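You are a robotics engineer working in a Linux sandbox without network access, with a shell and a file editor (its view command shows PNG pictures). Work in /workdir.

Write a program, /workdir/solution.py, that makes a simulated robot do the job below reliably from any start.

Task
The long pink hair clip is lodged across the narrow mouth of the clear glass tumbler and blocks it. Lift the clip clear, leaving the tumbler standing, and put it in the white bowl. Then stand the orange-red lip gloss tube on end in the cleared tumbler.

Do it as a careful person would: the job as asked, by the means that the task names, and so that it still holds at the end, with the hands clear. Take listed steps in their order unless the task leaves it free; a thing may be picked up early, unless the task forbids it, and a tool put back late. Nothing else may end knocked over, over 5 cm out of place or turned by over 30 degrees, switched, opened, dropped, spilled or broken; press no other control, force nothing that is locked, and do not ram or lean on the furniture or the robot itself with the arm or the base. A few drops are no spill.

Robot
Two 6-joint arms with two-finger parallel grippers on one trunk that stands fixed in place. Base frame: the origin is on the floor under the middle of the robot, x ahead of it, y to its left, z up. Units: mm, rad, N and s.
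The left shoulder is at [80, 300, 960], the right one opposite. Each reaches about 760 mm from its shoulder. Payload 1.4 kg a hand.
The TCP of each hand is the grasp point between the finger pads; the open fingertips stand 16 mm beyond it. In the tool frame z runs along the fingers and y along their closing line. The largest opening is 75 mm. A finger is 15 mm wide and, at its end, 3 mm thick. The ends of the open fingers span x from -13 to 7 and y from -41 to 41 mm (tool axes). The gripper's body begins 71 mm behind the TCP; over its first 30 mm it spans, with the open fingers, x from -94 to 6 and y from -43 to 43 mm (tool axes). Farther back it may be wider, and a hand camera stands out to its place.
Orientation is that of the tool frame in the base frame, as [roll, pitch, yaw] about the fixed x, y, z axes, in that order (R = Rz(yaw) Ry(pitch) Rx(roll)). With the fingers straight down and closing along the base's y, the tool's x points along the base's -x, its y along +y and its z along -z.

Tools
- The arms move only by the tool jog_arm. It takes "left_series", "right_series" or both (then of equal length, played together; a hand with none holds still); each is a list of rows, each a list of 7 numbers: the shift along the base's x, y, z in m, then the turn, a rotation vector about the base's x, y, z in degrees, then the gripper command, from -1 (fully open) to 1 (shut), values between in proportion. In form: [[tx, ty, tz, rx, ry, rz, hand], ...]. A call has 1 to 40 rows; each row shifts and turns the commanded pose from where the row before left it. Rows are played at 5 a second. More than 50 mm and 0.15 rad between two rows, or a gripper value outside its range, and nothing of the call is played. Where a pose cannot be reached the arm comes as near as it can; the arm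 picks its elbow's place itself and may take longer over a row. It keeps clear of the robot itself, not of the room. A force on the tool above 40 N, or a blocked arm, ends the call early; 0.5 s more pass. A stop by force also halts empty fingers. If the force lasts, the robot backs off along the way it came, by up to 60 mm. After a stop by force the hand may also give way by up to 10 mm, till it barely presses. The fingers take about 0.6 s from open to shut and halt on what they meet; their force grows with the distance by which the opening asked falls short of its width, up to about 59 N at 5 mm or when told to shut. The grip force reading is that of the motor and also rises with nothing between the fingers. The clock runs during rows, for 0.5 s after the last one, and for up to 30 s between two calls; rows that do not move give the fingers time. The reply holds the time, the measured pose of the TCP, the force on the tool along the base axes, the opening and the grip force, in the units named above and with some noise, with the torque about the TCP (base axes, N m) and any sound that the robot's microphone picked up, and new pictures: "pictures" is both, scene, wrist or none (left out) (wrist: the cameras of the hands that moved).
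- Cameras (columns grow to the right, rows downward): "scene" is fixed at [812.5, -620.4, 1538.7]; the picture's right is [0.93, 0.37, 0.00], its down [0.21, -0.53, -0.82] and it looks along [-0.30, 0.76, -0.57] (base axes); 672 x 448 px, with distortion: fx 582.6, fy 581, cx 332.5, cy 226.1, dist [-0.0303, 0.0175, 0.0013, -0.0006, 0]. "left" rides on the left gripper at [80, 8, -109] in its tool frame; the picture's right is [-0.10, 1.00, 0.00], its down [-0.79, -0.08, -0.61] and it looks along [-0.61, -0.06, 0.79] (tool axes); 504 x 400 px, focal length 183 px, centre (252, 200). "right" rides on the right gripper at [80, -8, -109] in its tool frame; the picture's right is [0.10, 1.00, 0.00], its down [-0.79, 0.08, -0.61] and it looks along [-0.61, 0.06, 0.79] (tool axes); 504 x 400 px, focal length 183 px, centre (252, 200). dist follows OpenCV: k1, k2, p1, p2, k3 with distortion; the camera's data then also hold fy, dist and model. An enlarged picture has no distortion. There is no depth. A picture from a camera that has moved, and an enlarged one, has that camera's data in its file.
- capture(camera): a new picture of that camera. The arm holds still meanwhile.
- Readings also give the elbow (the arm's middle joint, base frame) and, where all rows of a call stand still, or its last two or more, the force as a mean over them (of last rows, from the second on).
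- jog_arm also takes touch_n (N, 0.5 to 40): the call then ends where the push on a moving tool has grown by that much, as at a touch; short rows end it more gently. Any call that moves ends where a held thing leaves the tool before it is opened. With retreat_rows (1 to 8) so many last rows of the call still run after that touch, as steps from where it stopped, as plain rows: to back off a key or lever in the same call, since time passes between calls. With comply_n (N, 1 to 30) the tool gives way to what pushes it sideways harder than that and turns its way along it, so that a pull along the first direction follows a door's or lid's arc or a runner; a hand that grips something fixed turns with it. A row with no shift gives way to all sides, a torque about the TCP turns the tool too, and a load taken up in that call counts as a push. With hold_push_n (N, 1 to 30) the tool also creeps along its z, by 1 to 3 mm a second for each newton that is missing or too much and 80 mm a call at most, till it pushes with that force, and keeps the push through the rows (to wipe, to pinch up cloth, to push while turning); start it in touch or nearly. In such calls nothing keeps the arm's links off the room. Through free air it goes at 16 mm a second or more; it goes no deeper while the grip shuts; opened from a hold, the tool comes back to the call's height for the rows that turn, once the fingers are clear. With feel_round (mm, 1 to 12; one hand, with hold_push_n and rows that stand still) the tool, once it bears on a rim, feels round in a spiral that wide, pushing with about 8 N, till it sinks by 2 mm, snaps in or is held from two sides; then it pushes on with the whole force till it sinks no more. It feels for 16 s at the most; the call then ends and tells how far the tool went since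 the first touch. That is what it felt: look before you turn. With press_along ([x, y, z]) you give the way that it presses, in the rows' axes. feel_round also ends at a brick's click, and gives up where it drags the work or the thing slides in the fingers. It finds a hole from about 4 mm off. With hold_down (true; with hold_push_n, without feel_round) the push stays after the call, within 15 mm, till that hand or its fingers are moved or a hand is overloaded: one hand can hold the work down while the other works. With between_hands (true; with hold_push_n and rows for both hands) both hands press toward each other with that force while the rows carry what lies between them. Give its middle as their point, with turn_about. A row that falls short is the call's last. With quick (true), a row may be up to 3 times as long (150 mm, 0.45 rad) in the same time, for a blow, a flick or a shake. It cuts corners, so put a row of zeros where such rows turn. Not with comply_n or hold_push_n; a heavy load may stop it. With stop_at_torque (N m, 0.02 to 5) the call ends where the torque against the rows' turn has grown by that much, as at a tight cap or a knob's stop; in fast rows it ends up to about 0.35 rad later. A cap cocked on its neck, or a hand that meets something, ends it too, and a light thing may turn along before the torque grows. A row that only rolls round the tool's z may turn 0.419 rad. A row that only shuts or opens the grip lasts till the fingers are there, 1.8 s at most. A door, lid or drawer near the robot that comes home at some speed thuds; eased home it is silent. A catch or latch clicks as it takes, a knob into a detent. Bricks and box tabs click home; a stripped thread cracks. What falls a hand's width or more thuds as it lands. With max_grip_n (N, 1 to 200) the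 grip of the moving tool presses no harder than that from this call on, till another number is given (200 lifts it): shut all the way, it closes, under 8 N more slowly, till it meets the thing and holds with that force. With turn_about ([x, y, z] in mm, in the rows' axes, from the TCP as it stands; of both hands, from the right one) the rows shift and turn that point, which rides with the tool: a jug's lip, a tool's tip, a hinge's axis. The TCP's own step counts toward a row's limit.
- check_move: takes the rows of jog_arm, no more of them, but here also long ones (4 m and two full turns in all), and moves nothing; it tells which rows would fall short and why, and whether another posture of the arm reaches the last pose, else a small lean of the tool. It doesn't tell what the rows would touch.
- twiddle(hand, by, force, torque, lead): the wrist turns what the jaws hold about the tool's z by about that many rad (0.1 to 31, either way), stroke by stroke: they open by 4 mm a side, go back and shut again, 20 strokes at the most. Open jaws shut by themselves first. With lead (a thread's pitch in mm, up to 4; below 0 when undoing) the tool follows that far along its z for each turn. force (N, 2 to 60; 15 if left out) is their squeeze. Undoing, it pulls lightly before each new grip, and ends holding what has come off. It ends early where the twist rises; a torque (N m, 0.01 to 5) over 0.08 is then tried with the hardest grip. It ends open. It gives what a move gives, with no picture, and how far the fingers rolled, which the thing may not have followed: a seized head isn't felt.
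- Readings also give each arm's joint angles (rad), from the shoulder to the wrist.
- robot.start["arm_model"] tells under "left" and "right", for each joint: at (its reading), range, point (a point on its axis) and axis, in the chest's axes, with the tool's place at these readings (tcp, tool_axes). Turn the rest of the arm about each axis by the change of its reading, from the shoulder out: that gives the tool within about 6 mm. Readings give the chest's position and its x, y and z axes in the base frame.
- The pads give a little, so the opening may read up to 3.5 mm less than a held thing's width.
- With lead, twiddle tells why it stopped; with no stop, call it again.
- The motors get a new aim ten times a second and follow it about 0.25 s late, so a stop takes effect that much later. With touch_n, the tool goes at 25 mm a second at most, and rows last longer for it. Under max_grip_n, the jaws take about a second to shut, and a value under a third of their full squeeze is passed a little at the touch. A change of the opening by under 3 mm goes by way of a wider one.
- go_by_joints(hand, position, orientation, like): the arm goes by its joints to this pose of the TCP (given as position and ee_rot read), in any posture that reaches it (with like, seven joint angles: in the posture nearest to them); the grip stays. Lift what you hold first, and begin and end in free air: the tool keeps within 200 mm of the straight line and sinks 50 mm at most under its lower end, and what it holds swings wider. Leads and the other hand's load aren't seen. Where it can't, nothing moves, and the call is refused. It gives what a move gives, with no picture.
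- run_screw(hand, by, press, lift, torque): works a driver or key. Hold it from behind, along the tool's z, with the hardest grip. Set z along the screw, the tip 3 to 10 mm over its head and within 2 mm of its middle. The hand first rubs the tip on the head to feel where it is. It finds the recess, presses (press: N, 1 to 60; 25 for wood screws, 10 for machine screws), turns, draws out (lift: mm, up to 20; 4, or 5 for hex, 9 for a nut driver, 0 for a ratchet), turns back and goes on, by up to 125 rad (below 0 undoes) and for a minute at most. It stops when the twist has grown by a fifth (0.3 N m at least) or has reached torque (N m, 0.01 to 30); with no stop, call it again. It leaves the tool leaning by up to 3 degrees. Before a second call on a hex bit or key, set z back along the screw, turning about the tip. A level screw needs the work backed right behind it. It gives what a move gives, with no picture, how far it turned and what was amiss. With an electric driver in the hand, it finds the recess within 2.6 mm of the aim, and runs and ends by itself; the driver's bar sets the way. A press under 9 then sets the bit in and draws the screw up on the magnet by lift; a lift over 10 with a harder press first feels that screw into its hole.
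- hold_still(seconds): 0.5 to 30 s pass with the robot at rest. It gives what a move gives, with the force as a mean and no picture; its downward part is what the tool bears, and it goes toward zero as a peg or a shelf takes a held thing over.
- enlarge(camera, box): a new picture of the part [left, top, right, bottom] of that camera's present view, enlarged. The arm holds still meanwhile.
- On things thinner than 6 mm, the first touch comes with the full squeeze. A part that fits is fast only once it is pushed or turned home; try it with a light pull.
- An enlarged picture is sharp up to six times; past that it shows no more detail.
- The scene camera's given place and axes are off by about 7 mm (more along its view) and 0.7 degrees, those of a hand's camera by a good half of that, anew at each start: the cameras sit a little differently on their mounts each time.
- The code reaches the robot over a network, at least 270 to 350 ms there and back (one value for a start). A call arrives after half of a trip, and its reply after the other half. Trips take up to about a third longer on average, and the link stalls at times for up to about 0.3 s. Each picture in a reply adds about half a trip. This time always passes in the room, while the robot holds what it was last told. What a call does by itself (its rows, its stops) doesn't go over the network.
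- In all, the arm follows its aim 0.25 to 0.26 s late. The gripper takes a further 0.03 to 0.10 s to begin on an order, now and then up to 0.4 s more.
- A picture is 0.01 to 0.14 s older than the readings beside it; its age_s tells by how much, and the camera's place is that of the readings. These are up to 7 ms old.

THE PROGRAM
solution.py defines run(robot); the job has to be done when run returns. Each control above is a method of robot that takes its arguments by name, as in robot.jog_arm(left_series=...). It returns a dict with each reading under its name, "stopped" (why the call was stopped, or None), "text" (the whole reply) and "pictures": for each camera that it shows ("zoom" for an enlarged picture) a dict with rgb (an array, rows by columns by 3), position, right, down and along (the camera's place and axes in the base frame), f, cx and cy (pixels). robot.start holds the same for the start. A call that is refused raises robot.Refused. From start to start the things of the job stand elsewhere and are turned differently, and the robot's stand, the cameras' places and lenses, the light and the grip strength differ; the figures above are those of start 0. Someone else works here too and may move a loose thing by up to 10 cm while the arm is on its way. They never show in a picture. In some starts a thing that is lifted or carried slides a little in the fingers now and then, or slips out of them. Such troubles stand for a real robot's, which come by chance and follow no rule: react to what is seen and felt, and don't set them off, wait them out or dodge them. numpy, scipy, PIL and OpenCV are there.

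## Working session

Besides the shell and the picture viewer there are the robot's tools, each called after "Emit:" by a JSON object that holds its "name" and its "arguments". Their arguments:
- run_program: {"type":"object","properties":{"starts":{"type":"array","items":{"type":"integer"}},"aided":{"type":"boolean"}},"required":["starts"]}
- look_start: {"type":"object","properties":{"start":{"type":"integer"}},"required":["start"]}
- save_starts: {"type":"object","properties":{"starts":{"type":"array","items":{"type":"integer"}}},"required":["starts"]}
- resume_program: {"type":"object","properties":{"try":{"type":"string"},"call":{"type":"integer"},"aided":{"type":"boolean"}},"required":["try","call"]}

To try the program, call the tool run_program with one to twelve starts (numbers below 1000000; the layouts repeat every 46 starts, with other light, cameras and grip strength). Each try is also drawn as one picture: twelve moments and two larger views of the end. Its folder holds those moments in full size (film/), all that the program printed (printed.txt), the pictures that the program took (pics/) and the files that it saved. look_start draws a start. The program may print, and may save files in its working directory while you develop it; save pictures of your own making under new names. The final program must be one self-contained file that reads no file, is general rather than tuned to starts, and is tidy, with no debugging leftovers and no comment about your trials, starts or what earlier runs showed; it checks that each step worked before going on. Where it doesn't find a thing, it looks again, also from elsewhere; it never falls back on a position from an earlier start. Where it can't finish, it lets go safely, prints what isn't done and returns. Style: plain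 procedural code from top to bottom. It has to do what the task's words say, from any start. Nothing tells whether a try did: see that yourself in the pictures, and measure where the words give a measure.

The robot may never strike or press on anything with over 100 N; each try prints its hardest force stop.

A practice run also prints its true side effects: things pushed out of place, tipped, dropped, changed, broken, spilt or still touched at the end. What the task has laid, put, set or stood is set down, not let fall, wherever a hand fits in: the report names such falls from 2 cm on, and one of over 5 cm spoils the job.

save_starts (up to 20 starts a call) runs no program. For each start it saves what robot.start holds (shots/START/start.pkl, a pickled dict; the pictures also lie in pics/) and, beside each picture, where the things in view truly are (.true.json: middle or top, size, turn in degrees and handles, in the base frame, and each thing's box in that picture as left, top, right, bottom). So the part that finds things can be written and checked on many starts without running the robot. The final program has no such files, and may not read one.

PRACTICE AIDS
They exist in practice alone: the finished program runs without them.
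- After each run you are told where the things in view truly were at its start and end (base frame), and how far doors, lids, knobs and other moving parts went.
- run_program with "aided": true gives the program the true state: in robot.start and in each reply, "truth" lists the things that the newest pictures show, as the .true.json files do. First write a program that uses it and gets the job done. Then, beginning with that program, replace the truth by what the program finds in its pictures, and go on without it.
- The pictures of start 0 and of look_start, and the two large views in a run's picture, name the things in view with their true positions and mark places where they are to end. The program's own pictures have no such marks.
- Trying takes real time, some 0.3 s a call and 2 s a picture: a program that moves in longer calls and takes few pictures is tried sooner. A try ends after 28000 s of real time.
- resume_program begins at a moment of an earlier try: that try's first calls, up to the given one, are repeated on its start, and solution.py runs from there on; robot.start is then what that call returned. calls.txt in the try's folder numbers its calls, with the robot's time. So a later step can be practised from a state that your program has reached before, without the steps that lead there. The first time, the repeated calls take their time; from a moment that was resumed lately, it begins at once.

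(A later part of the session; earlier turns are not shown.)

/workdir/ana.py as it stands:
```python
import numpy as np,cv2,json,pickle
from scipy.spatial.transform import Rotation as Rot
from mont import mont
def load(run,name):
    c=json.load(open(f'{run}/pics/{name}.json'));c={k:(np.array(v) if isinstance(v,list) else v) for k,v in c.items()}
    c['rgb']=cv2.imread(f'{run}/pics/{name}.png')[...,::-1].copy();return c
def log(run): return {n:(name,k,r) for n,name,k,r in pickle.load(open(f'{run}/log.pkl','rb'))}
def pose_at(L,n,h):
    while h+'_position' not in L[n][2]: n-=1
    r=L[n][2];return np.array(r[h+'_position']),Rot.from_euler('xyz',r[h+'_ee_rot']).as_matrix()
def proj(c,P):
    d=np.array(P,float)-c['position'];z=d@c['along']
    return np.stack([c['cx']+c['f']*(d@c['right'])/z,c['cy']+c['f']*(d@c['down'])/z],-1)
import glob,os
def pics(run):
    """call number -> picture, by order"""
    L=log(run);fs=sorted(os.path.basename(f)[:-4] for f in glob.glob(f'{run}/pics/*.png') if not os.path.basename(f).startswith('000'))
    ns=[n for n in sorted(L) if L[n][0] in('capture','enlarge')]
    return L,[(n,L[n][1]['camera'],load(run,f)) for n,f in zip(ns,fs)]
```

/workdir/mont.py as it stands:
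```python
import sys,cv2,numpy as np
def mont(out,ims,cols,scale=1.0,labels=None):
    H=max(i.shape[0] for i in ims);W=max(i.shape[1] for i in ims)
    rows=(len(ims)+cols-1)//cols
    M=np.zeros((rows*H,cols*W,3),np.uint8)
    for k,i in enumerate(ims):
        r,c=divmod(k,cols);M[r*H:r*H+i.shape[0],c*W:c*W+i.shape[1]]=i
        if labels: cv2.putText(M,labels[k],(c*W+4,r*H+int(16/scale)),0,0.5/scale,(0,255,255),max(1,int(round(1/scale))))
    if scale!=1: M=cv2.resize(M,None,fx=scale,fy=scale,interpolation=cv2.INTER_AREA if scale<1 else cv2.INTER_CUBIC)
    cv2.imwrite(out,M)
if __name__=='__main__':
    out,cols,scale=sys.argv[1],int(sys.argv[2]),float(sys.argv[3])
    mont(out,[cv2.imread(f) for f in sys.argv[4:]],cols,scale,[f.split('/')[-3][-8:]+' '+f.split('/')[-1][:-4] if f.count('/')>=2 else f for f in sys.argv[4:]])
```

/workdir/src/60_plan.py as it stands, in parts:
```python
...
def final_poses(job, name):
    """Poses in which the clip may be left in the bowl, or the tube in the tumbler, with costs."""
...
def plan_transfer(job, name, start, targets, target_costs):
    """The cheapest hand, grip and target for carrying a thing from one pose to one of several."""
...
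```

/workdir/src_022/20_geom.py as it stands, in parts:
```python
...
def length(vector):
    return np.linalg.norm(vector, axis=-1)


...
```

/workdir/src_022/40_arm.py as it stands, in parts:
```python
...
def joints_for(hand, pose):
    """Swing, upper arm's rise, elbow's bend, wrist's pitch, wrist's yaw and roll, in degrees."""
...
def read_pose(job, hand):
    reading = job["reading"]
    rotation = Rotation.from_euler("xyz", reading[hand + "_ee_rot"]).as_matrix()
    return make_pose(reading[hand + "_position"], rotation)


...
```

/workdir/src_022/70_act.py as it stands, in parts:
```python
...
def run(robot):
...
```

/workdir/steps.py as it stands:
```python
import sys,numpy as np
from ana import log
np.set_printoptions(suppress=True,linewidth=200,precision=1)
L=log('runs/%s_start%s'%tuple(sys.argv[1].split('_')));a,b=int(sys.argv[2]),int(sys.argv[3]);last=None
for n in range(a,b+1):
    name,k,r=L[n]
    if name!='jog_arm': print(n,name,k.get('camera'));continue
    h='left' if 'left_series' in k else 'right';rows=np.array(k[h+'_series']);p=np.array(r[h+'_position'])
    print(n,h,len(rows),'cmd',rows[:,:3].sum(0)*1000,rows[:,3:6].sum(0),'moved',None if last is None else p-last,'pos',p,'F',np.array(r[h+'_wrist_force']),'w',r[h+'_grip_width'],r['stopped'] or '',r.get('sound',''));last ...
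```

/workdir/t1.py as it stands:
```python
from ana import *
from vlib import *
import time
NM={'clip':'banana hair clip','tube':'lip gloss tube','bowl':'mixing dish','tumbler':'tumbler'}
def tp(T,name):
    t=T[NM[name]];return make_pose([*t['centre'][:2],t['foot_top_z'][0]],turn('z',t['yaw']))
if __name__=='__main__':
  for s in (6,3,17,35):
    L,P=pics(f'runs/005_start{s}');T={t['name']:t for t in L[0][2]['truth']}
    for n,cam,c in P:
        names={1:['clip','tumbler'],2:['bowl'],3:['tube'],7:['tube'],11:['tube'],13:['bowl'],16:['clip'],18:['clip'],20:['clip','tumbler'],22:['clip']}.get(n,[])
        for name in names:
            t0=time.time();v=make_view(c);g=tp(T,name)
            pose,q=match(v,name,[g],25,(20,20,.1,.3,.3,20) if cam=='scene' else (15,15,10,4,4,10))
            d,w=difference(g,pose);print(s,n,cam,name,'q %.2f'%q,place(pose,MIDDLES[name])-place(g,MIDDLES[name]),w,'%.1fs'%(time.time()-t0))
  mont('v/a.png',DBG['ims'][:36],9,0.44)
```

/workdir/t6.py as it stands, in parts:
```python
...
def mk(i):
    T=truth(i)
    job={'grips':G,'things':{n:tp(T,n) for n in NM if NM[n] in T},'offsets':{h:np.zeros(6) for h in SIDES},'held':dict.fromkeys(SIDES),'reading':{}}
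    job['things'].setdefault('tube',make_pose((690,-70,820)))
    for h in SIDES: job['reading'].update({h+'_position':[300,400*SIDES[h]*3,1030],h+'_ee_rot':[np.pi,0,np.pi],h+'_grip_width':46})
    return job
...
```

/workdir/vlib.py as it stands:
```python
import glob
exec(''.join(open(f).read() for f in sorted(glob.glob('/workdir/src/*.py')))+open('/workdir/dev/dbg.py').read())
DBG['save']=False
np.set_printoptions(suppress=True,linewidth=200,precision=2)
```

Emit:
{"name": "run_program", "arguments": {"starts": [44,90,136,182,135], "aided": true}}

```text
start 44: the program ran to its end; ended at 219 s after 126 calls; force stops 1, the hardest at 40 N; side effects: none; picture: runs/026_start44/film.png
truly, at the start (base frame, mm): banana hair clip middle [671.0, 225.0, 922.0], turned 12.0 degrees; mixing dish middle [744.0, 29.0, 843.0], turned -95.0 degrees; lip gloss tube middle [740.0, -70.0, 850.0], turned -180.0 degrees; tumbler middle [672.0, 220.0, 866.0], turned 12.0 degrees; banana hair clip clasp middle [676.0, 223.0, 932.0], turned to -0.0 degrees (shut 0.0, open 100.0); fitness watch middle [705.0, -225.0, 829.0], turned -120.0 degrees; shallow vanity drawer middle [704.0, -294.0, 687.0], slid to 0.0 (shut 0.0, open 330.0); end vanity drawer middle [703.0, 342.0, 687.0], slid to 0.0 (shut 0.0, open 330.0); watch cord middle [791.0, -284.0, 877.0]; lip gloss tube cap middle [740.0, -70.0, 890.0], turned -180.0 degrees; soap bar middle [795.0, -426.0, 834.0], turned -72.0 degrees; blush case lid middle [826.0, -285.0, 868.0], turned to -0.0 degrees (shut 0.0, open 110.0); blush case middle [826.0, -285.0, 853.0], turned -80.0 degrees; washcloth middle [142.0, -642.0, 825.0], its own corners [[290.0, -585.0, 823.0], [10.0, -560.0, 823.0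], [8.0, -566.0, 829.0], [287.0, -590.0, 829.0]], 53% lying open; balm tin lid middle [828.0, -284.0, 838.0], turned -120.0 degrees; balm tin middle [828.0, -284.0, 830.0], turned -120.0 degrees
truly, at the end (base frame, mm): banana hair clip middle [732.0, 35.0, 857.0], turned 84.0 degrees; mixing dish middle [744.0, 29.0, 843.0], turned -95.0 degrees; lip gloss tube middle [677.0, 220.0, 862.0], turned 173.0 degrees; tumbler middle [672.0, 220.0, 866.0], turned 12.0 degrees; lip gloss tube cap middle [677.0, 220.0, 902.0], turned 173.0 degrees; fitness watch middle [705.0, -225.0, 829.0], turned -120.0 degrees; charging puck middle [703.0, -228.0, 823.0], turned 180.0 degrees; watch cord middle [791.0, -284.0, 877.0]; washcloth middle [142.0, -642.0, 825.0], its own corners [[290.0, -585.0, 823.0], [10.0, -560.0, 823.0], [8.0, -566.0, 829.0], [287.0, -590.0, 829.0]], 53% lying open
truly, parts that move: banana hair clip clasp turns from 0 (shut) to 100 (open) degrees: -0 at the start, -0 to -0 on the way, -0 at the end; shallow vanity drawer slides from 0 (shut) to 330 (open) mm: 0 at the start, 0 to 0 on the way, 0 at the end; end vanity drawer slides from 0 (shut) to 330 (open) mm: 0 at the start, 0 to 0 on the way, 0 at the end; blush case lid turns from 0 (shut) to 110 (open) degrees: -0 at the start, -0 to -0 on the way, -0 at the end
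The left arm was stopped: stopped in row 6 (left hand): the force on the tool passed its limit at 40 N (the readings are from after the stop); the commanded pose is now the measured one
The hair clip lies in the bowl and the lip gloss tube stands in the tumbler.

start 90: the program ran to its end; ended at 251 s after 155 calls; force stops 0; side effects: none; picture: runs/026_start90/film.png
truly, at the start (base frame, mm): banana hair clip middle [671.0, 225.0, 922.0], turned 12.0 degrees; mixing dish middle [744.0, 29.0, 843.0], turned -95.0 degrees; lip gloss tube middle [740.0, -70.0, 850.0], turned -180.0 degrees; tumbler middle [672.0, 220.0, 866.0], turned 12.0 degrees; banana hair clip clasp middle [676.0, 223.0, 932.0], turned to -0.0 degrees (shut 0.0, open 100.0); fitness watch middle [705.0, -225.0, 829.0], turned -120.0 degrees; charging puck middle [703.0, -228.0, 823.0], turned 180.0 degrees; shallow vanity drawer middle [704.0, -294.0, 687.0], slid to 0.0 (shut 0.0, open 330.0); end vanity drawer middle [703.0, 342.0, 687.0], slid to 0.0 (shut 0.0, open 330.0); watch cord middle [791.0, -284.0, 877.0]; lip gloss tube cap middle [740.0, -70.0, 890.0], turned -180.0 degrees; dark hair ribbon middle [287.0, 655.0, 1053.0], its own corners [[266.0, 639.0, 927.0], [301.0, 641.0, 925.0], [304.0, 682.0, 938.0], [271.0, 668.0, 935.0]], 12% lying open; soap bar middle [795.0, -426.0, 834.0], turned -72.0 degrees; blush case lid middle [826.0, -285.0, 868.0], turned to -0.0 degrees (shut 0.0, open 110.0); blush case middle [826.0, -285.0, 853.0], turned -80.0 degrees; balm tin lid middle [828.0, -284.0, 838.0], turned -120.0 degrees
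truly, at the end (base frame, mm): banana hair clip middle [732.0, 31.0, 856.0], turned 81.0 degrees; mixing dish middle [744.0, 29.0, 843.0], turned -95.0 degrees; lip gloss tube middle [674.0, 221.0, 862.0], turned -132.0 degrees; tumbler middle [672.0, 220.0, 866.0], turned 12.0 degrees; lip gloss tube cap middle [674.0, 221.0, 902.0], turned -132.0 degrees; tiger hair ribbon middle [218.0, 645.0, 1094.0], its own corners [[181.0, 646.0, 1012.0], [243.0, 636.0, 1006.0], [246.0, 637.0, 1022.0], [190.0, 676.0, 1020.0]], 13% lying open; fitness watch middle [705.0, -225.0, 829.0], turned -120.0 degrees; charging puck middle [703.0, -228.0, 823.0], turned 180.0 degrees; black hair ribbon middle [303.0, 539.0, 1326.0], its own corners [[267.0, 543.0, 1215.0], [310.0, 537.0, 1208.0], [333.0, 545.0, 1233.0], [285.0, 537.0, 1226.0]], 7% lying open; floral hair ribbon middle [231.0, 537.0, 1316.0], its own corners [[189.0, 543.0, 1187.0], [253.0, 524.0, 1179.0], [274.0, 545.0, 1225.0], [203.0, 534.0, 1215.0]], 7% lying open; cat figurine middle [422.0, 698.0, 1152.0], turned 0.0 degrees; pillar candle middle [372.0, 706.0, 1171.0], turned -180.0 degrees; pillar candle middle [324.0, 707.0, 1171.0], turned 180.0 degrees; rose hair ribbon middle [153.0, 540.0, 1301.0], its own corners [[107.0, 545.0, 1154.0], [168.0, 534.0, 1144.0], [200.0, 558.0, 1205.0], [136.0, 537.0, 1188.0]], 7% lying open; watch cord middle [791.0, -284.0, 877.0]; sheep figurine middle [565.0, 699.0, 1137.0], turned 0.0 degrees
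truly, parts that move: banana hair clip clasp turns from 0 (shut) to 100 (open) degrees: -0 at the start, -0 to -0 on the way, -0 at the end; shallow vanity drawer slides from 0 (shut) to 330 (open) mm: 0 at the start, 0 to 0 on the way, 0 at the end; end vanity drawer slides from 0 (shut) to 330 (open) mm: 0 at the start, 0 to 0 on the way, 0 at the end; blush case lid turns from 0 (shut) to 110 (open) degrees: -0 at the start, -0 to -0 on the way, -0 at the end
The bowl is not seen where it stood; looking for it.
The hair clip lies in the bowl and the lip gloss tube stands in the tumbler.

start 136: the program ran to its end; ended at 253 s after 155 calls; force stops 0; side effects: none; picture: runs/026_start136/film.png
truly, at the start (base frame, mm): banana hair clip middle [671.0, 225.0, 922.0], turned 12.0 degrees; mixing dish middle [744.0, 29.0, 843.0], turned -95.0 degrees; lip gloss tube middle [740.0, -70.0, 850.0], turned -180.0 degrees; tumbler middle [672.0, 220.0, 866.0], turned 12.0 degrees; banana hair clip clasp middle [676.0, 223.0, 932.0], turned to -0.0 degrees (shut 0.0, open 100.0); fitness watch middle [705.0, -225.0, 829.0], turned -120.0 degrees; charging puck middle [703.0, -228.0, 823.0], turned 180.0 degrees; shallow vanity drawer middle [704.0, -294.0, 687.0], slid to 0.0 (shut 0.0, open 330.0); end vanity drawer middle [703.0, 342.0, 687.0], slid to 0.0 (shut 0.0, open 330.0); watch cord middle [791.0, -284.0, 877.0]; lip gloss tube cap middle [740.0, -70.0, 890.0], turned -180.0 degrees; soap bar middle [795.0, -426.0, 834.0], turned -72.0 degrees; blush case lid middle [826.0, -285.0, 868.0], turned to -0.0 degrees (shut 0.0, open 110.0); blush case middle [826.0, -285.0, 853.0], turned -80.0 degrees; washcloth middle [142.0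, -642.0, 825.0], its own corners [[290.0, -585.0, 823.0], [10.0, -560.0, 823.0], [8.0, -566.0, 829.0], [287.0, -590.0, 829.0]], 53% lying open; balm tin lid middle [828.0, -284.0, 838.0], turned -120.0 degrees
truly, at the end (base frame, mm): banana hair clip middle [728.0, 33.0, 857.0], turned 67.0 degrees; mixing dish middle [744.0, 29.0, 843.0], turned -95.0 degrees; lip gloss tube middle [674.0, 223.0, 862.0], turned -132.0 degrees; tumbler middle [672.0, 220.0, 866.0], turned 11.0 degrees; lip gloss tube cap middle [674.0, 223.0, 902.0], turned -132.0 degrees; fitness watch middle [705.0, -225.0, 829.0], turned -120.0 degrees; charging puck middle [703.0, -228.0, 823.0], turned 180.0 degrees; watch cord middle [791.0, -284.0, 877.0]; washcloth middle [142.0, -642.0, 825.0], its own corners [[290.0, -585.0, 823.0], [10.0, -560.0, 823.0], [8.0, -566.0, 829.0], [287.0, -590.0, 829.0]], 53% lying open
truly, parts that move: banana hair clip clasp turns from 0 (shut) to 100 (open) degrees: -0 at the start, -0 to -0 on the way, -0 at the end; shallow vanity drawer slides from 0 (shut) to 330 (open) mm: 0 at the start, 0 to 0 on the way, 0 at the end; end vanity drawer slides from 0 (shut) to 330 (open) mm: 0 at the start, 0 to 0 on the way, 0 at the end; blush case lid turns from 0 (shut) to 110 (open) degrees: -0 at the start, -0 to -0 on the way, -0 at the end
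The hair clip lies in the bowl and the lip gloss tube stands in the tumbler.

start 182: the program ran to its end; ended at 299 s after 169 calls; force stops 0; side effects: none; picture: runs/026_start182/film.png
truly, at the start (base frame, mm): banana hair clip middle [671.0, 225.0, 922.0], turned 12.0 degrees; mixing dish middle [744.0, 29.0, 843.0], turned -95.0 degrees; lip gloss tube middle [740.0, -70.0, 850.0], turned -180.0 degrees; tumbler middle [672.0, 220.0, 866.0], turned 12.0 degrees; banana hair clip clasp middle [676.0, 223.0, 932.0], turned to -0.0 degrees (shut 0.0, open 100.0); fitness watch middle [705.0, -225.0, 829.0], turned -120.0 degrees; charging puck middle [703.0, -228.0, 823.0], turned 180.0 degrees; shallow vanity drawer middle [704.0, -294.0, 687.0], slid to 0.0 (shut 0.0, open 330.0); end vanity drawer middle [703.0, 342.0, 687.0], slid to 0.0 (shut 0.0, open 330.0); watch cord middle [791.0, -284.0, 877.0]; lip gloss tube cap middle [740.0, -70.0, 890.0], turned -180.0 degrees; soap bar middle [795.0, -426.0, 834.0], turned -72.0 degrees; blush case lid middle [826.0, -285.0, 868.0], turned to -0.0 degrees (shut 0.0, open 110.0); blush case middle [826.0, -285.0, 853.0], turned -80.0 degrees; washcloth middle [142.0, -642.0, 825.0], its own corners [[290.0, -585.0, 823.0], [10.0, -560.0, 823.0], [8.0, -566.0, 829.0], [287.0, -590.0, 829.0]], 53% lying open; balm tin lid middle [828.0, -284.0, 838.0], turned -120.0 degrees
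truly, at the end (base frame, mm): banana hair clip middle [735.0, 31.0, 856.0], turned 70.0 degrees; mixing dish middle [746.0, 29.0, 843.0], turned -95.0 degrees; lip gloss tube middle [679.0, 224.0, 862.0], turned -109.0 degrees; tumbler middle [673.0, 221.0, 866.0], turned 14.0 degrees; lip gloss tube cap middle [679.0, 224.0, 902.0], turned -109.0 degrees; fitness watch middle [705.0, -225.0, 829.0], turned -120.0 degrees; charging puck middle [703.0, -228.0, 823.0], turned 180.0 degrees; washcloth middle [142.0, -642.0, 825.0], its own corners [[290.0, -585.0, 823.0], [10.0, -560.0, 823.0], [8.0, -566.0, 829.0], [287.0, -590.0, 829.0]], 53% lying open; watch cord middle [791.0, -284.0, 877.0]
truly, parts that move: banana hair clip clasp turns from 0 (shut) to 100 (open) degrees: -0 at the start, -0 to -0 on the way, -0 at the end; shallow vanity drawer slides from 0 (shut) to 330 (open) mm: 0 at the start, 0 to 0 on the way, 0 at the end; end vanity drawer slides from 0 (shut) to 330 (open) mm: 0 at the start, 0 to 0 on the way, 0 at the end; blush case lid turns from 0 (shut) to 110 (open) degrees: -0 at the start, -0 to -0 on the way, -0 at the end
The hair clip lies in the bowl and the lip gloss tube stands in the tumbler.

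start 135: the program ran to its end; ended at 197 s after 118 calls; force stops 0; side effects: none; picture: runs/026_start135/film.png
truly, at the start (base frame, mm): banana hair clip middle [587.0, 196.0, 922.0], turned 39.0 degrees; mixing dish middle [783.0, 21.0, 843.0], turned -90.0 degrees; lip gloss tube middle [740.0, -70.0, 850.0], turned -180.0 degrees; tumbler middle [590.0, 192.0, 866.0], turned 39.0 degrees; banana hair clip clasp middle [592.0, 197.0, 932.0], turned to -0.0 degrees (shut 0.0, open 100.0); fitness watch middle [705.0, -225.0, 829.0], turned -120.0 degrees; charging puck middle [703.0, -228.0, 823.0], turned 180.0 degrees; shallow vanity drawer middle [704.0, -294.0, 687.0], slid to 0.0 (shut 0.0, open 330.0); end vanity drawer middle [703.0, 342.0, 687.0], slid to 0.0 (shut 0.0, open 330.0); watch cord middle [791.0, -284.0, 877.0]; dark hair ribbon middle [287.0, 655.0, 1053.0], its own corners [[266.0, 639.0, 927.0], [301.0, 641.0, 925.0], [304.0, 682.0, 938.0], [271.0, 668.0, 935.0]], 12% lying open; lip gloss tube cap middle [740.0, -70.0, 890.0], turned -180.0 degrees; soap bar middle [795.0, -426.0, 834.0], turned -72.0 degrees; blush case lid middle [826.0, -285.0, 868.0], turned to -0.0 degrees (shut 0.0, open 110.0); blush case middle [826.0, -285.0, 853.0], turned -80.0 degrees; balm tin lid middle [828.0, -284.0, 838.0], turned -120.0 degrees
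truly, at the end (base frame, mm): banana hair clip middle [777.0, 28.0, 856.0], turned -109.0 degrees; mixing dish middle [787.0, 20.0, 843.0], turned -86.0 degrees; lip gloss tube middle [595.0, 189.0, 862.0], turned -150.0 degrees; tumbler middle [593.0, 189.0, 866.0], turned 38.0 degrees; lip gloss tube cap middle [595.0, 189.0, 902.0], turned -150.0 degrees; dark hair ribbon middle [287.0, 655.0, 1053.0], its own corners [[266.0, 639.0, 927.0], [301.0, 641.0, 925.0], [304.0, 682.0, 938.0], [271.0, 668.0, 935.0]], 12% lying open; tiger hair ribbon middle [218.0, 645.0, 1094.0], its own corners [[181.0, 646.0, 1012.0], [243.0, 636.0, 1006.0], [246.0, 637.0, 1022.0], [190.0, 676.0, 1020.0]], 13% lying open; black hair ribbon middle [303.0, 539.0, 1326.0], its own corners [[267.0, 543.0, 1215.0], [310.0, 537.0, 1208.0], [333.0, 545.0, 1233.0], [285.0, 537.0, 1226.0]], 7% lying open; fitness watch middle [705.0, -225.0, 829.0], turned -120.0 degrees; charging puck middle [703.0, -228.0, 823.0], turned 180.0 degrees; floral hair ribbon middle [231.0, 537.0, 1316.0], its own corners [[189.0, 543.0, 1187.0], [253.0, 524.0, 1179.0], [274.0, 545.0, 1225.0], [203.0, 534.0, 1215.0]], 7% lying open; pillar candle middle [372.0, 706.0, 1171.0], turned -180.0 degrees; rose hair ribbon middle [153.0, 540.0, 1301.0], its own corners [[107.0, 545.0, 1154.0], [168.0, 534.0, 1144.0], [200.0, 558.0, 1205.0], [136.0, 537.0, 1188.0]], 7% lying open; watch cord middle [791.0, -284.0, 877.0]; toadstool figurine middle [488.0, 721.0, 1167.0], turned 0.0 degrees; sheep figurine middle [565.0, 699.0, 1137.0], turned 0.0 degrees
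truly, parts that move: banana hair clip clasp turns from 0 (shut) to 100 (open) degrees: -0 at the start, -0 to -0 on the way, -0 at the end; shallow vanity drawer slides from 0 (shut) to 330 (open) mm: 0 at the start, 0 to 0 on the way, 0 at the end; end vanity drawer slides from 0 (shut) to 330 (open) mm: 0 at the start, 0 to 0 on the way, 0 at the end; blush case lid turns from 0 (shut) to 110 (open) degrees: -0 at the start, -0 to -0 on the way, -0 at the end
The hair clip lies in the bowl and the lip gloss tube stands in the tumbler.
```

```bash
cd /workdir && python3 - <<'E'
from ana import log
L=log('runs/026_start44')
print([n for n,(a,k,r) in enumerate(L) if r.get('stopped')])
E
grep -vE "poor|  in " runs/026_start44/debug.txt | sed -E 's/ +/ /g; s/\[ /[/g' | cut -c1-170 | sed -n 10,36p
```

```text
[28 53s] PLAN clip left bowl 13.54 open 52 [0. 11. 12.] tilt 75 side 0 bend 51 | tilt 63 side 0 bend 36 [716. 31. 857.] [0. 12.]
[30 64s] fit 47 left clip 0.93 at [657. 229. 921.] lean 0.0 err [-14.4 3.6 -1.2] true tilt 0 foot 912.0 dyaw -1
[41 79s] before closing 50 at [657. 229. 921.] lean 0.0 err [-14.4 3.6 -1.2] true tilt 0 foot 912.0 dyaw -1 off goal [0.4 -1.2 -0.2] [-0.2 -0.4 -0.3]
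[42 82s] closed 20.80 22.20
[46 87s] held 51 0.59 w 21.00 moved [4.8 -4.3 0.1] [-1.3 -4.6 5. ] at [656. 231. 949.] lean 6.0 err [-16. 4.7 -3.5] true tilt 3 foot 941.0 dyaw -0
[48 91s] held 52 0.87 w 21.00 moved [-3.8 -2. -0.2] [1.3 5. -3.6] at [654. 229. 954.] lean 1.6 err [-17.5 3.3 0.8] true tilt 3 foot 942.0 dyaw -1
[48 91s] release cost 8.93
[50 99s] fit 53 left bowl 0.91 at [732. 29. 843.] lean 0.0 err [-11.9 0.2 0.3] true tilt 0 foot 820.0
[52 101s] held 54 0.85 w 21.00 moved [-0.8 0.2 1.1] [-0.2 0.3 -1.2] at [717. 31. 953.] lean 11.9 err [-12.6 0.4 0.2] true tilt 13 foot 933.0 dyaw -1
[52 101s] release cost 9.29
[54 105s] fit 55 left bowl 0.88 at [731. 30. 843.] lean 0.0 err [-13. 1.5 -0. ] true tilt 0 foot 820.0
[55 108s] down 26.28 [0.1 -1.6 7.9]
[56 109s] down 3.50 [-1.4 -0.7 0.8]
[57 110s] down 3.50 [-0. -0.4 -0.3]
[58 111s] down 3.50 [-0.6 -0.6 -3.1]
[59 111s] down 56 at [721. 31. 871.] lean 12.0 err [-13.7 4. -0.2] true tilt 13 foot 852.0 dyaw -0 off goal [-1.6 0.6 -3.1] [-0.1 0. -0. ]
[62 114s] released 57 at [721. 31. 871.] lean 12.0 err [-10.7 -4. 13.8] true tilt 32 foot 824.0 dyaw -14
[67 122s] fit 58 left bowl 0.89 at [726. 29. 844.] lean 0.0 err [-17.8 -0.3 0.8] true tilt 0 foot 820.0
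[68 122s] pink share left 0.40 at [721. 31. 871.] lean 12.0 err [-11.4 -3.9 13.8] true tilt 32 foot 824.0 dyaw -14
[68 122s] PLAN tube left tumbler 4.31 open 54 [-5. 4. 98.] tilt 80 side 0 bend 27 | tilt 80 side 0 bend 84 [655. 225. 832.] [0. 0.]
[70 126s] fit 60 left tumbler 0.81 at [655. 224. 866.] lean 0.0 err [-17.2 4.3 -0.2] true tilt 0 foot 820.0
[72 130s] fit 61 left tube 0.86 at [723. -70. 850.] lean 0.0 err [-17.2 -0.1 -0. ] true tilt 0 foot 820.0
[72 130s] PLAN tube left tumbler 4.85 open 53 [-6. 3. 98.] tilt 80 side 0 bend 23 | tilt 80 side 0 bend 90 [655. 224. 832.] [0. 0.]
[74 134s] fit 62 left tube 0.97 at [726. -69. 851.] lean 0.0 err [-14.1 0.5 0.9] true tilt 0 foot 820.0
[79 141s] fit 63 left tube 0.93 at [729. -68. 850.] lean 0.0 err [-11.3 2.4 0.1] true tilt 0 foot 820.0
[84 147s] before closing 64 at [729. -68. 850.] lean 0.0 err [-11.3 2.4 0.1] true tilt 0 foot 820.0 off goal [1.4 -0.9 4.8] [-0.4 -0.7 -0.3]
[85 150s] closed 25.70 28.40Traceback (most recent call last):
  File "<stdin>", line 3, in <module>
TypeError: cannot unpack non-iterable int object
```

```bash
cd /workdir && python3 steps.py 026_44 1 124 | grep -B4 -A3 stopped | cut -c1-190; grep -vE "poor" runs/026_start44/debug.txt | sed -E 's/ +/ /g; s/\[ /[/g' | cut -c1-170 | sed -n 1,9p; cat src/55_find.py
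```

```text
84 enlarge scene
85 left 1 cmd [0. 0. 0.] [0. 0. 0.] moved [0.  0.6 0.7] pos [729.8 -67.9 948.2] F [ 6.8 -4.8 -0.1] w 25.7  
86 left 6 cmd [-1.   0.6 35.1] [-0.  0.  0.] moved [-2.2  2.  51.4] pos [727.6 -65.9 999.6] F [-23.4  13.2  -1.6] w 25.7  
87 left 3 cmd [  0.3  -0.9 -16.2] [0.6 1.  0.1] moved [ -1.7  -0.8 -51. ] pos [725.9 -66.7 948.6] F [-2.6  1.  -0.5] w 25.7  
88 left 6 cmd [ 3.6 -1.1 34.3] [-1.6 -2.9  0.1] moved [-0.4 -0.4  1.9] pos [725.5 -67.1 950.5] F [ 5.8 -3.8 -2.9] w 25.7 stopped in row 6 (left hand): the force on the tool passed its limit 
89 left 2 cmd [0. 0. 0.] [0. 0. 0.] moved [-0.7  0.2 -1. ] pos [724.8 -66.9 949.5] F [11.4 -6.2 -0.2] w 25.7  
90 enlarge left
91 left 26 cmd [-69.9 295.  134.4] [ 0.8 -4.2 -6.1] moved [-66.7 292.9 140. ] pos [ 658.1  226.  1089.5] F [ 9.6 -1.1  1.6] w 25.7  
[4 6s] fit 1 scene bowl 0.80 at [724. 31. 843.] lean 0.0 err [-20.5 2.1 0.2] true tilt 0 foot 820.0
[6 6s] fit 2 scene tube 0.92 at [720. -66. 850.] lean 0.0 err [-20.2 4.2 -0. ] true tilt 0 foot 820.0
[20 35s] fit 39 scene clip 0.88 at [654. 223. 921.] lean 0.0 err [-17. -2. -0.8] true tilt 0 foot 912.0 dyaw -0
[21 35s] fit 40 scene tumbler 0.58 at [654. 219. 866.] lean 0.0 err [-18.1 -0.9 -0.4] true tilt 0 foot 820.0
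[21 35s] PLAN clip left bowl 13.51 open 52 [0. 11. 12.] tilt 75 side 0 bend 52 | tilt 63 side 0 bend 39 [713. 33. 857.] [0. 12.]
[23 45s] mount left [77.2 6.6 -100.4] 0.84
[25 49s] fit 42 left bowl 0.96 at [731. 23. 843.] lean 0.0 err [-13.1 -5.9 0.2] true tilt 0 foot 820.0
[27 53s] fit 44 left clip 0.79 at [658. 227. 921.] lean 0.0 err [-13.4 2.4 -0.9] true tilt 0 foot 912.0 dyaw 1
[28 53s] fit 45 left tumbler 0.41 at [657. 224. 866.] lean 0.0 err [-15. 4.3 -0.4] true tilt 0 foot 820.0
# ---------------------------------------------------------------- finding

FAIR_FIT = {"clip": 0.55, "tube": 0.6, "bowl": 0.45, "tumbler": 0.33}


def view_from(job, source, points=None, margin=0.0):
    if source == "scene":
        return scene_view(job, points, margin)
    return hand_view(job, source, points, margin)


def fit_of(job, source, name, slack, learn=True):
    """Look for a thing within slack mm of where it is thought to be, and take over a fair fit."""
    pose = job["things"][name]
    level = support_of(name, pose) if not in_vessel(job, name, pose) else None
    wide = max(3.0, slack / 2)
    if source != "scene":
        spread = (wide, wide, min(wide, 12), *((4, 4, 10) if learn or level is None else (2, 2, 3)))
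    elif level is None:
        spread = (wide, wide, 1, 4, 4, 10)
    else:
        pose, spread = shifted(pose, UP * (level - pose[2, 3])), (wide, wide, 0.1, 0.3, 0.3, 20)
    view = view_from(job, source, outline_of(name, pose), slack + 8)
    if view is None:
        return 0.0
    pose, quality = match(view, name, [pose], slack, spread)
    if quality >= FAIR_FIT[name]:
        accept(job, source, name, pose, learn)
    return quality


def look(job, source, name, slack, learn=True):
    """Whether a camera shows the thing within slack mm of where it was thought to be."""
    return fit_of(job, source, name, slack, learn) >= FAIR_FIT[name]


def attitudes(job, name, view, pixel):
    """Ways in which a thing seen at a pixel may rest, as height of the support, pitch and roll."""
    ways = {"clip": [(floor, 0, roll) for roll in (0, 92, -105) for floor in (TUMBLER_HEIGHT, 0)],
            "tube": [(0, 0, 0), (0, 90, 0)]}[name]
    for vessel, floor, pitch in (("bowl", BOWL_FLOOR + 6, 25), ("tumbler", TUMBLER_FLOOR, 62)):
        if vessel in job["things"]:
            axis = job["things"][vessel][:2, 3]
            if length(back_project(view, pixel, COUNTER + floor + 35)[:2] - axis) < 50:
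                if name == "clip":
                    ways += [(floor, *way) for way in grid((-pitch, pitch), (0, 90, -90, 180))]
                else:
                    ways = [(floor, 0, 0), (floor, 85 - pitch, 0)] + ways
    return ways


def foot_first(view, pose):
    """A lying tube's pose, turned end for end if its beige foot shows at the other end."""
    def beige_share(each):
        saturation = sample(view["saturation"], project(view, place(each, foot)))
        return ((saturation > 0.12) & (saturation < 0.48)).mean()

    foot = grid((-6, 0, 6), (-6, 0, 6), (2, 6, 10, 14))
    return max(pose, pose @ make_pose((0, 0, TUBE_LENGTH + TUBE_FOOT), turn("x", 180)), key=beige_share)


def identify(job, view, name, spot, height_spread):
    """The pose of a thing that shows at a spot, however it rests there, and how well it fits."""
    middle = np.array(MIDDLES[name])
    if name not in SOLIDS:
        tipping = 0.3 * height_spread
        return match(view, name, [make_pose(spot - middle)], 125 if name == "tumbler" else 30,
                     (60, 60, height_spread, tipping, tipping, 20))
    pixel, best = project(view, spot), (None, 0.0)
    for floor, pitch, roll in attitudes(job, name, view, pixel):
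        rotation = turn("XY", (pitch, roll))
        height = COUNTER + floor - ((SOLIDS[name] - middle) @ rotation[2]).min()
        headings = [0] if name == "tube" and pitch == 0 else range(0, 360, 30)
        guesses = [make_pose(back_project(view, pixel, height) - each @ middle, each)
                   for each in (turn("z", heading) @ rotation for heading in headings)]
        tipping = 8 if pitch or roll else 0.3 * height_spread
        spread = (20, 20, height_spread, tipping, tipping, 20)
        pose, quality = match(view, name, guesses, 75, spread)
        if name == "tube" and pitch == 90:
            pose, quality = match(view, name, [foot_first(view, pose)], 15, spread)
        if quality > best[1] + 0.05:
            best = (pose, quality)
        if quality > 0.8:
            break
    return best


def search(job, source, name):
    """Search all that a camera shows for a thing. True if it is found."""
    if name == "tumbler":
        known = [job["things"][each][:2, 3] for each in ("tumbler", "clip") if each in job["things"]]
        spots = [np.r_[spot, COUNTER + MIDDLES[name][2]] for spot in known]
    elif name == "bowl":
        spots = pale_round_spots(view_from(job, source))
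    else:
        spots = coloured_spots(view_from(job, source), name, COUNTER + 60)[:3]
    for spot in spots:
        view = view_from(job, source, spot[None], 165 if name == "tumbler" else 85)
        if view is not None:
            pose, quality = identify(job, view, name, spot, 0.5 if source == "scene" else 12)
            if quality >= FAIR_FIT[name] and in_work_area(pose[:3, 3]):
                accept(job, source, name, pose)
                return True
    return False


def take_viewpoint(job, hand, point, distance=190):
    """Bring a hand's camera to look down on a point, past what the hand holds. False if it can't."""
    asides = (-0.5, 0.5) if job["held"][hand] else (0,)
    heading, tilt, away, aside = grid(np.arange(-40, 41, 20), np.arange(0, 61, 5),
                                      distance + np.arange(0, 481, 20), asides).T
    rotation = pointing(bearing(hand, point) + heading, tilt)
    sight = np.column_stack([np.full(len(aside), -0.25), aside, np.ones(len(aside))])
    sight = job["mounts"][hand][:3, 3] + sight * (away / length(sight))[:, None]
    poses = make_pose(point - (rotation @ sight[..., None])[..., 0], rotation)
    cost = (posture_cost(job, hand, poses) + away / 120 + abs(tilt - 30) / 40 + abs(heading) / 60
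            + shortfall(poses[:, 2, 3], COUNTER + 175, COUNTER + 150))
    fine = np.isfinite(cost)
    eyes = place(poses[fine], job["mounts"][hand][:3, 3])
    lines = point + (eyes - point)[:, None] * np.linspace(0.15, 0.8, 14)[:, None]
    aimed_at = [name for name in job["things"] if length((middle_of(job, name) - point)[:2]) < 35]
    cost[fine] += (3 * shortfall(free_room(job, hand, poses[fine]), 45, 20)
                   + np.clip(1 - gap(job, lines, ("counter", *aimed_at)) / 20, 0, 1))
    return bool(np.isfinite(cost.min())) and travel(job, hand, poses[cost.argmin()])


def find(job, name):
    """Find a thing with the fixed camera or else, from several places, with a hand's."""
    if search(job, "scene", name):
        return
    last_seen = [middle_of(job, each) for each in (name, "clip") if each in job["things"]][:1]
    for point in last_seen + list(grid([640], (220, 0, -200, 400), [COUNTER + 50])):
        hand = "left" if point[1] > -60 else "right"
        if take_viewpoint(job, hand, point, 290):
            if search(job, hand, name) or search(job, "scene", name):
                return
    raise RuntimeError(f"the {name} is nowhere to be seen")


def inspect(job, hand, name):
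    """Take a close look at a thing with the hand that is to work on it."""
    for _ in range(3):
        before = middle_of(job, name)
        take_viewpoint(job, hand, before)
        if look(job, hand, name, np.clip(leeway(job, hand, name), 28, 55)):
            return
        if not search(job, hand, name):
            find(job, name)
        elif length(middle_of(job, name) - before) < 60:
            return
    raise RuntimeError(f"the {hand} hand's camera does not make out the {name}")


def look_under_clip(job, source):
    """If the clip lies at the height of the tumbler's rim, see just where that is under it."""
    clip = job["things"]["clip"]
    if support_of("clip", clip) != COUNTER + TUMBLER_HEIGHT:
        return False
    centred = job["things"]["tumbler"] = shifted(clip, -UP * TUMBLER_HEIGHT)
    view = view_from(job, source, outline_of("tumbler", centred), 20)
    if view is not None:
        view["covered"] = silhouette(view, OUTLINES["clip"], clip)
        pose, quality = match(view, "tumbler", [centred], 10, (5, 5, 0.5, 1, 1, 3))
        if quality >= FAIR_FIT["tumbler"]:
            accept(job, source, "tumbler", pose, learn=False)
    return True


def calibrate_mount(job, hand):
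    """Measure where a hand's camera sits, from its view of the empty fingers."""
    for tilt in (5, 15, -5):
        job["opening"][hand] = 46.0
        travel(job, hand, make_pose((420, 300 * SIDES[hand], COUNTER + 200), pointing(0, tilt)))
        tool, opening = tool_pose(job, hand), job["reading"][hand + "_grip_width"]
        view = hand_view(job, hand, place(tool, finger_pair(finger((15.5, -25)), opening)), 10)
        mount, quality = match_fingers(view, tool, opening)
        debug(job, "mount", hand, mount[:3, 3], quality)  # DEBUG
        if quality > 0.5:
            job["mounts"][hand] = mount
            break
    job["ready"].add(hand)


def still_there(job, hand, name):
    """Whether a vessel is seen to stand where it did, while a hand waits above it."""
    def shift_seen(source, slack):
        before, earlier = job["things"][name], job["scene spots"].get(name, np.inf)
        if not look(job, source, name, slack, learn=False):
            return None
        shift = length(job["things"][name][:2, 3] - before[:2, 3])
        if source == "scene":
            shift = min(shift, 2 * length(job["scene spots"][name] - earlier))
        if source != hand and shift < 12:
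            job["things"][name] = before
        return shift

    for source, slack in ((hand, 14), ("scene", 14), ("scene", 125), (OTHER[hand], 25)):
        if source == OTHER[hand] and take_viewpoint(job, source, middle_of(job, name), 330):
            for landmark in set(job["things"]) - {name}:
                if not in_vessel(job, landmark, job["things"][landmark]):
                    look(job, source, landmark, 55)
        shift = shift_seen(source, slack)
        if shift is not None:
            return shift < 12
    return False
```

```bash
cd /workdir && cat > t19.py <<'E'
from t1 import *
import glob,os
L=log('runs/026_start44')
for n in range(73,92):
    name,k,r=L[n]
    if name=='jog_arm':
        rows=np.array(k['left_series']);print(n,rows[:,:3].sum(0).round(3)*1000,np.round(r['left_position']),np.degrees(r['left_joint angles']).round(1)[[0,1,3,4]],joints_for('left',read_pose({'reading':r},'left')).round(1)[:4],np.round(r['left_wrist_force']))
D=[]
for d in sorted(glob.glob('runs/0[12]*_start*')):
    if not os.path.exists(d+'/log.pkl') or int(d[5:8])<14: continue
    try: L=log(d)
    except Exception as e: continue
    last={}
    for n in sorted(L):
        name,k,r=L[n]
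        if name=='jog_arm':
            h='left' if 'left_series' in k else 'right';rows=np.array(k[h+'_series']);p=np.array(r[h+'_position']);b=joints_for(h,read_pose({'reading':r},h))[2]
            c=rows[:,:3].sum(0)*1000
            if h in last and length(c)<60 and c[2]>10: D.append((min(b,last[h][1]),length(p-last[h][0]-c),length(r[h+'_wrist_force']),bool(r['stopped'])))
            if r['stopped']: print('stop',d,n,round(b),c.round())
            last[h]=(p,b)
D=np.array(D)
for a,b in ((0,16),(16,20),(20,23),(23,26),(26,30),(30,35),(35,45),(45,180)):
    s=D[(D[:,0]>=a)&(D[:,0]<b)]
    if len(s): print(a,b,len(s),'err',np.percentile(s[:,1],(50,90,100)).round(),'F',np.percentile(s[:,2],(50,90,100)).round(),s[:,3].sum())
E
python3 t19.py
```

```text
73 [ 69. -43.  -3.] [ 689.  -57. 1017.] [ 30.8  55.4  55.3 -16.1] [-30.8  34.7  41.7  -2.5] [ 7. -3.  2.]
75 [ 13.  -2. -23.] [700. -60. 993.] [ 30.8  60.4  50.7 -16.1] [-30.8  29.7  37.1  -2.3] [-2.  2.  1.]
76 [  7.  -1. -10.] [707. -62. 982.] [ 30.7  63.5  47.3 -15.8] [-30.7  26.6  33.7  -2. ] [-15.   8.   0.]
77 [  6.  -1. -11.] [713. -65. 971.] [ 30.6  66.8  43.1 -14.8] [-30.6  23.2  29.3  -1. ] [-10.   5.   0.]
78 [  5.  -2. -12.] [718. -66. 961.] [ 30.5  69.5  40.2 -14.6] [-30.5  20.6  26.7  -1. ] [-15.   8.   2.]
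80 [ 11.  -1. -18.] [729. -69. 941.] [ 30.1  76.9  29.9 -11.8] [-30.1  13.1  16.1   2. ] [-12.   7.   1.]
81 [-0.  1.  2.] [729. -68. 937.] [ 30.   77.5  29.2 -10.9] [-30.1  12.5  15.4   2.9] [12. -7. -2.]
82 [-0.  0.  6.] [727. -67. 925.] [ 30.   77.3  30.9 -11.1] [-30.1  12.8  17.4   2.5] [13. -8. -3.]
83 [ 2. -2. 17.] [730. -68. 948.] [ 30.   76.6  29.8 -12. ] [-30.   13.5  16.2   1.7] [12. -7. -1.]
85 [0. 0. 0.] [730. -68. 948.] [ 29.9  76.5  29.8 -11.8] [-30.   13.7  16.3   1.8] [ 7. -5. -0.]
86 [-1.  1. 35.] [ 728.  -66. 1000.] [29.9 73.7 24.8 -5.1] [-29.9  16.5  11.5   8.4] [-23.  13.  -2.]
87 [  0.  -1. -16.] [726. -67. 949.] [30.  76.3 27.1 -5.6] [-30.   13.9  13.7   8. ] [-3.  1. -0.]
88 [ 4. -1. 34.] [726. -67. 950.] [30.1 76.4 26.2 -4.6] [-30.1  13.8  12.9   8.9] [ 6. -4. -3.]
89 [0. 0. 0.] [725. -67. 950.] [30.1 76.4 26.  -3.9] [-30.1  13.8  12.6   9.7] [11. -6. -0.]
91 [-70. 295. 134.] [ 658.  226. 1090.] [ -0.8  25.9  87.4 -17.3] [ 0.8 64.1 73.6 -3.5] [10. -1.  2.]
stop runs/015_start17 78 20 [125.  39.  87.]
stop runs/015_start21 118 40 [-164.  342.  105.]
stop runs/015_start33 82 44 [-85.  81.  26.]
stop runs/017_start16 28 38 [0. 0. 0.]
stop runs/017_start32 129 20 [ 74. 258. 130.]
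stop runs/017_start62 50 23 [-0. -0.  4.]
stop runs/018_start14 73 59 [  0.   0. 106.]
stop runs/018_start14 108 12 [ -7.   2. 100.]
stop runs/018_start14 109 17 [0. 0. 0.]
stop runs/018_start14 186 118 [ 1.  0. 13.]
stop runs/018_start14 189 117 [-2. -1. 54.]
stop runs/018_start14 192 117 [ 9. -4. 51.]
stop runs/018_start14 197 117 [0. 0. 0.]
stop runs/018_start14 200 115 [ 0. -2. 13.]
stop runs/018_start14 201 116 [ 3. -2. 24.]
stop runs/018_start14 276 79 [18. -4. 37.]
stop runs/018_start14 292 39 [21.  3. 37.]
stop runs/018_start14 307 66 [17. -4. 39.]
stop runs/020_start108 84 15 [ 0.  0. 35.]
stop runs/020_start62 37 21 [ -70. -121.   -0.]
stop runs/021_start195 82 16 [-85. 355. 115.]
stop runs/021_start195 170 50 [-22. 166. 102.]
stop runs/021_start195 205 56 [-13. 161. 101.]
stop runs/026_start44 88 13 [ 4. -1. 34.]
0 16 22 err [ 8. 29. 33.] F [ 8. 12. 27.] 2.0
16 20 19 err [ 7. 15. 19.] F [ 8. 14. 17.] 0.0
20 23 19 err [11. 27. 29.] F [ 7. 14. 17.] 0.0
23 26 31 err [ 9. 21. 24.] F [ 6. 10. 19.] 0.0
26 30 58 err [ 9. 26. 32.] F [ 5. 12. 18.] 0.0
30 35 65 err [ 6. 28. 30.] F [ 5. 12. 15.] 0.0
35 45 107 err [11. 31. 38.] F [ 4. 10. 16.] 1.0
45 180 107 err [ 8. 28. 52.] F [ 4.  8. 11.] 7.0
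```

```bash
cd /workdir && (python3 t6.py tube $(seq 0 22) > /tmp/a1.txt & python3 t6.py tube $(seq 23 45) | tail -n +2 > /tmp/a2.txt; wait); cat /tmp/a1.txt /tmp/a2.txt | sed -E 's/ +/ /g; s/\[ /[/g; s/side -?0 //g; s/skew -?0 //; s/\[0. 0.\] h82//' | awk '$3>1.5 || $2=="none"'
```

```text
[52840, 49680] 2.1691391468048096
0 left 2.5 w53 [-1. 1. 91.] skew -60 tilt 75 bend 34 | tilt 75 bend 51  1s
1 left 4.5 w53 [6. -3. 98.] skew -60 tilt 80 bend 26 | tilt 80 bend 87  1s
10 right 14.2 w40 [12. 2. 104.] skew -80 tilt 83 bend 85 | tilt 83 bend 35  0s
11 left 4.5 w53 [6. -3. 98.] skew -60 tilt 80 bend 26 | tilt 80 bend 90  0s
13 none h70 0s
14 left 4.5 w53 [6. -3. 98.] skew -60 tilt 80 bend 26 | tilt 80 bend 107  1s
15 left 3.2 w53 [-1. 1. 98.] skew -60 tilt 80 bend 23 | tilt 80 bend 94  0s
16 none h70 0s
22 left 2.2 w54 [-1. 0. 98.] skew -80 tilt 80 bend 31 | tilt 80 bend 98  1s
24 left 5.7 w52 [6. -2. 98.] skew -70 tilt 80 bend 19 | tilt 80 bend 50  0s
25 left 3.7 w52 [-1. 0. 98.] skew -70 tilt 80 bend 23 | tilt 80 bend 107  0s
27 left 18.3 w53 [8. -8. 103.] skew -31 tilt 84 side 36 bend 21 | tilt 83 bend 52  0s
29 left 18.0 w53 [11. -3. 103.] skew -53 tilt 84 side -36 bend 23 | tilt 83 bend 88  1s
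30 none h70 1s
32 left 16.0 w47 [11. -4. 104.] skew -63 tilt 83 side -18 bend 19 | tilt 83 bend 53  0s
33 none h70 0s
35 left 2.2 w54 [-1. 0. 98.] skew -80 tilt 80 bend 31 | tilt 80 bend 64  0s
39 right 1.6 w53 [-1. -1. 91.] skew -30 tilt 75 bend 46 | tilt 75 bend 40  0s
40 left 4.9 w54 [7. -0. 98.] skew -90 tilt 80 bend 23 | tilt 80 bend 89  0s
41 left 2.1 w54 [-1. 1. 91.] skew -40 tilt 75 bend 24 | tilt 75 bend 95  0s
42 left 16.0 w47 [11. -4. 104.] skew -63 tilt 83 side -18 bend 19 | tilt 83 bend 91  0s
43 right 1.9 w54 [-1. -0. 91.] skew -80 tilt 75 bend 41 | tilt 75 bend 38  0s
44 left 16.0 w47 [11. -4. 104.] skew -63 tilt 83 side -18 bend 19 | tilt 83 bend 73  0s
45 left 2.2 w54 [-1. 0. 98.] skew -80 tilt 80 bend 31 | tilt 80 bend 95  0s
```

```bash
cd /workdir && grep -n -A12 "def in_vessel" src/50_look.py; grep -n "hoists_for\|hoist_for" src/*.py; cat > t20.py <<'E'
from t6 import *
import cProfile,pstats
job=mk(41);st=job['things']['clip']
cProfile.run("plan_transfer(job,'clip',st,*final_poses(job,'clip'))",'/tmp/p');pstats.Stats('/tmp/p').sort_stats('cumtime').print_stats(14)
E
python3 t20.py | cut -c1-120 | tail -19
```

```text
156:def in_vessel(job, name, pose):
157-    """The name of the vessel that holds the clip or the tube at this pose, if any."""
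158-    if name in SOLIDS:
159-        points = place(pose, SOLIDS[name])
160-        for vessel, radius, height in (("bowl", BOWL_RADIUS - 22, BOWL_HEIGHT - 3),
161-                                       ("tumbler", TUMBLER_RADIUS - 3, TUMBLER_HEIGHT - 30)):
162-            if (vessel in job["things"] and points[:, 2].min() < job["things"][vessel][2, 3] + height
163-                    and length(points.mean(0)[:2] - job["things"][vessel][:2, 3]) < radius):
164-                return vessel
165-    return None
166-
167-
src/60_plan.py:88:def hoist_for(job, name, pose):
src/60_plan.py:161:def hoists_for(job, name, poses):
src/60_plan.py:162:    return np.array([hoist_for(job, name, pose) for pose in poses])
src/60_plan.py:171:    grips, hoists = job["grips"][name], hoists_for(job, name, targets)
src/60_plan.py:178:                              hoist_for(job, name, start), costs)
src/60_plan.py:216:                               hoists_for(job, name, finals), final_costs).min(1) + grips["cost"]
src/70_act.py:154:    settle(job, hand, shifted(tool, UP * hoist_for(job, name, pose)), 6)
src/70_act.py:172:    tools, hoists = targets @ np.linalg.inv(in_hand), hoists_for(job, name, targets)
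   List reduced from 165 to 14 due to restriction <14>

   ncalls  tottime  percall  cumtime  percall filename:lineno(function)
        1    0.000    0.000   11.815   11.815 {built-in method builtins.exec}
        1    0.000    0.000   11.815   11.815 <string>:1(<module>)
        1    0.271    0.271   11.761   11.761 <string>:1391(plan_transfer)
       12    0.077    0.006    9.597    0.800 <string>:1318(station_cost)
       37    0.017    0.000    7.557    0.204 <string>:1328(fingers)
      342    0.254    0.001    6.235    0.018 <string>:709(gap)
     1294    5.621    0.004    5.940    0.005 <string>:695(distance_to)
      268    0.043    0.000    1.766    0.007 <string>:734(posture_cost)
       38    0.386    0.010    1.699    0.045 <string>:718(through_a_wall)
        1    0.015    0.015    1.621    1.621 <string>:1383(hoists_for)
    31106    0.065    0.000    1.605    0.000 <string>:1310(hoist_for)
    31709    0.038    0.000    1.472    0.000 <string>:66(length)
    87759    1.259    0.000    1.403    0.000 <string>:42(place)
```

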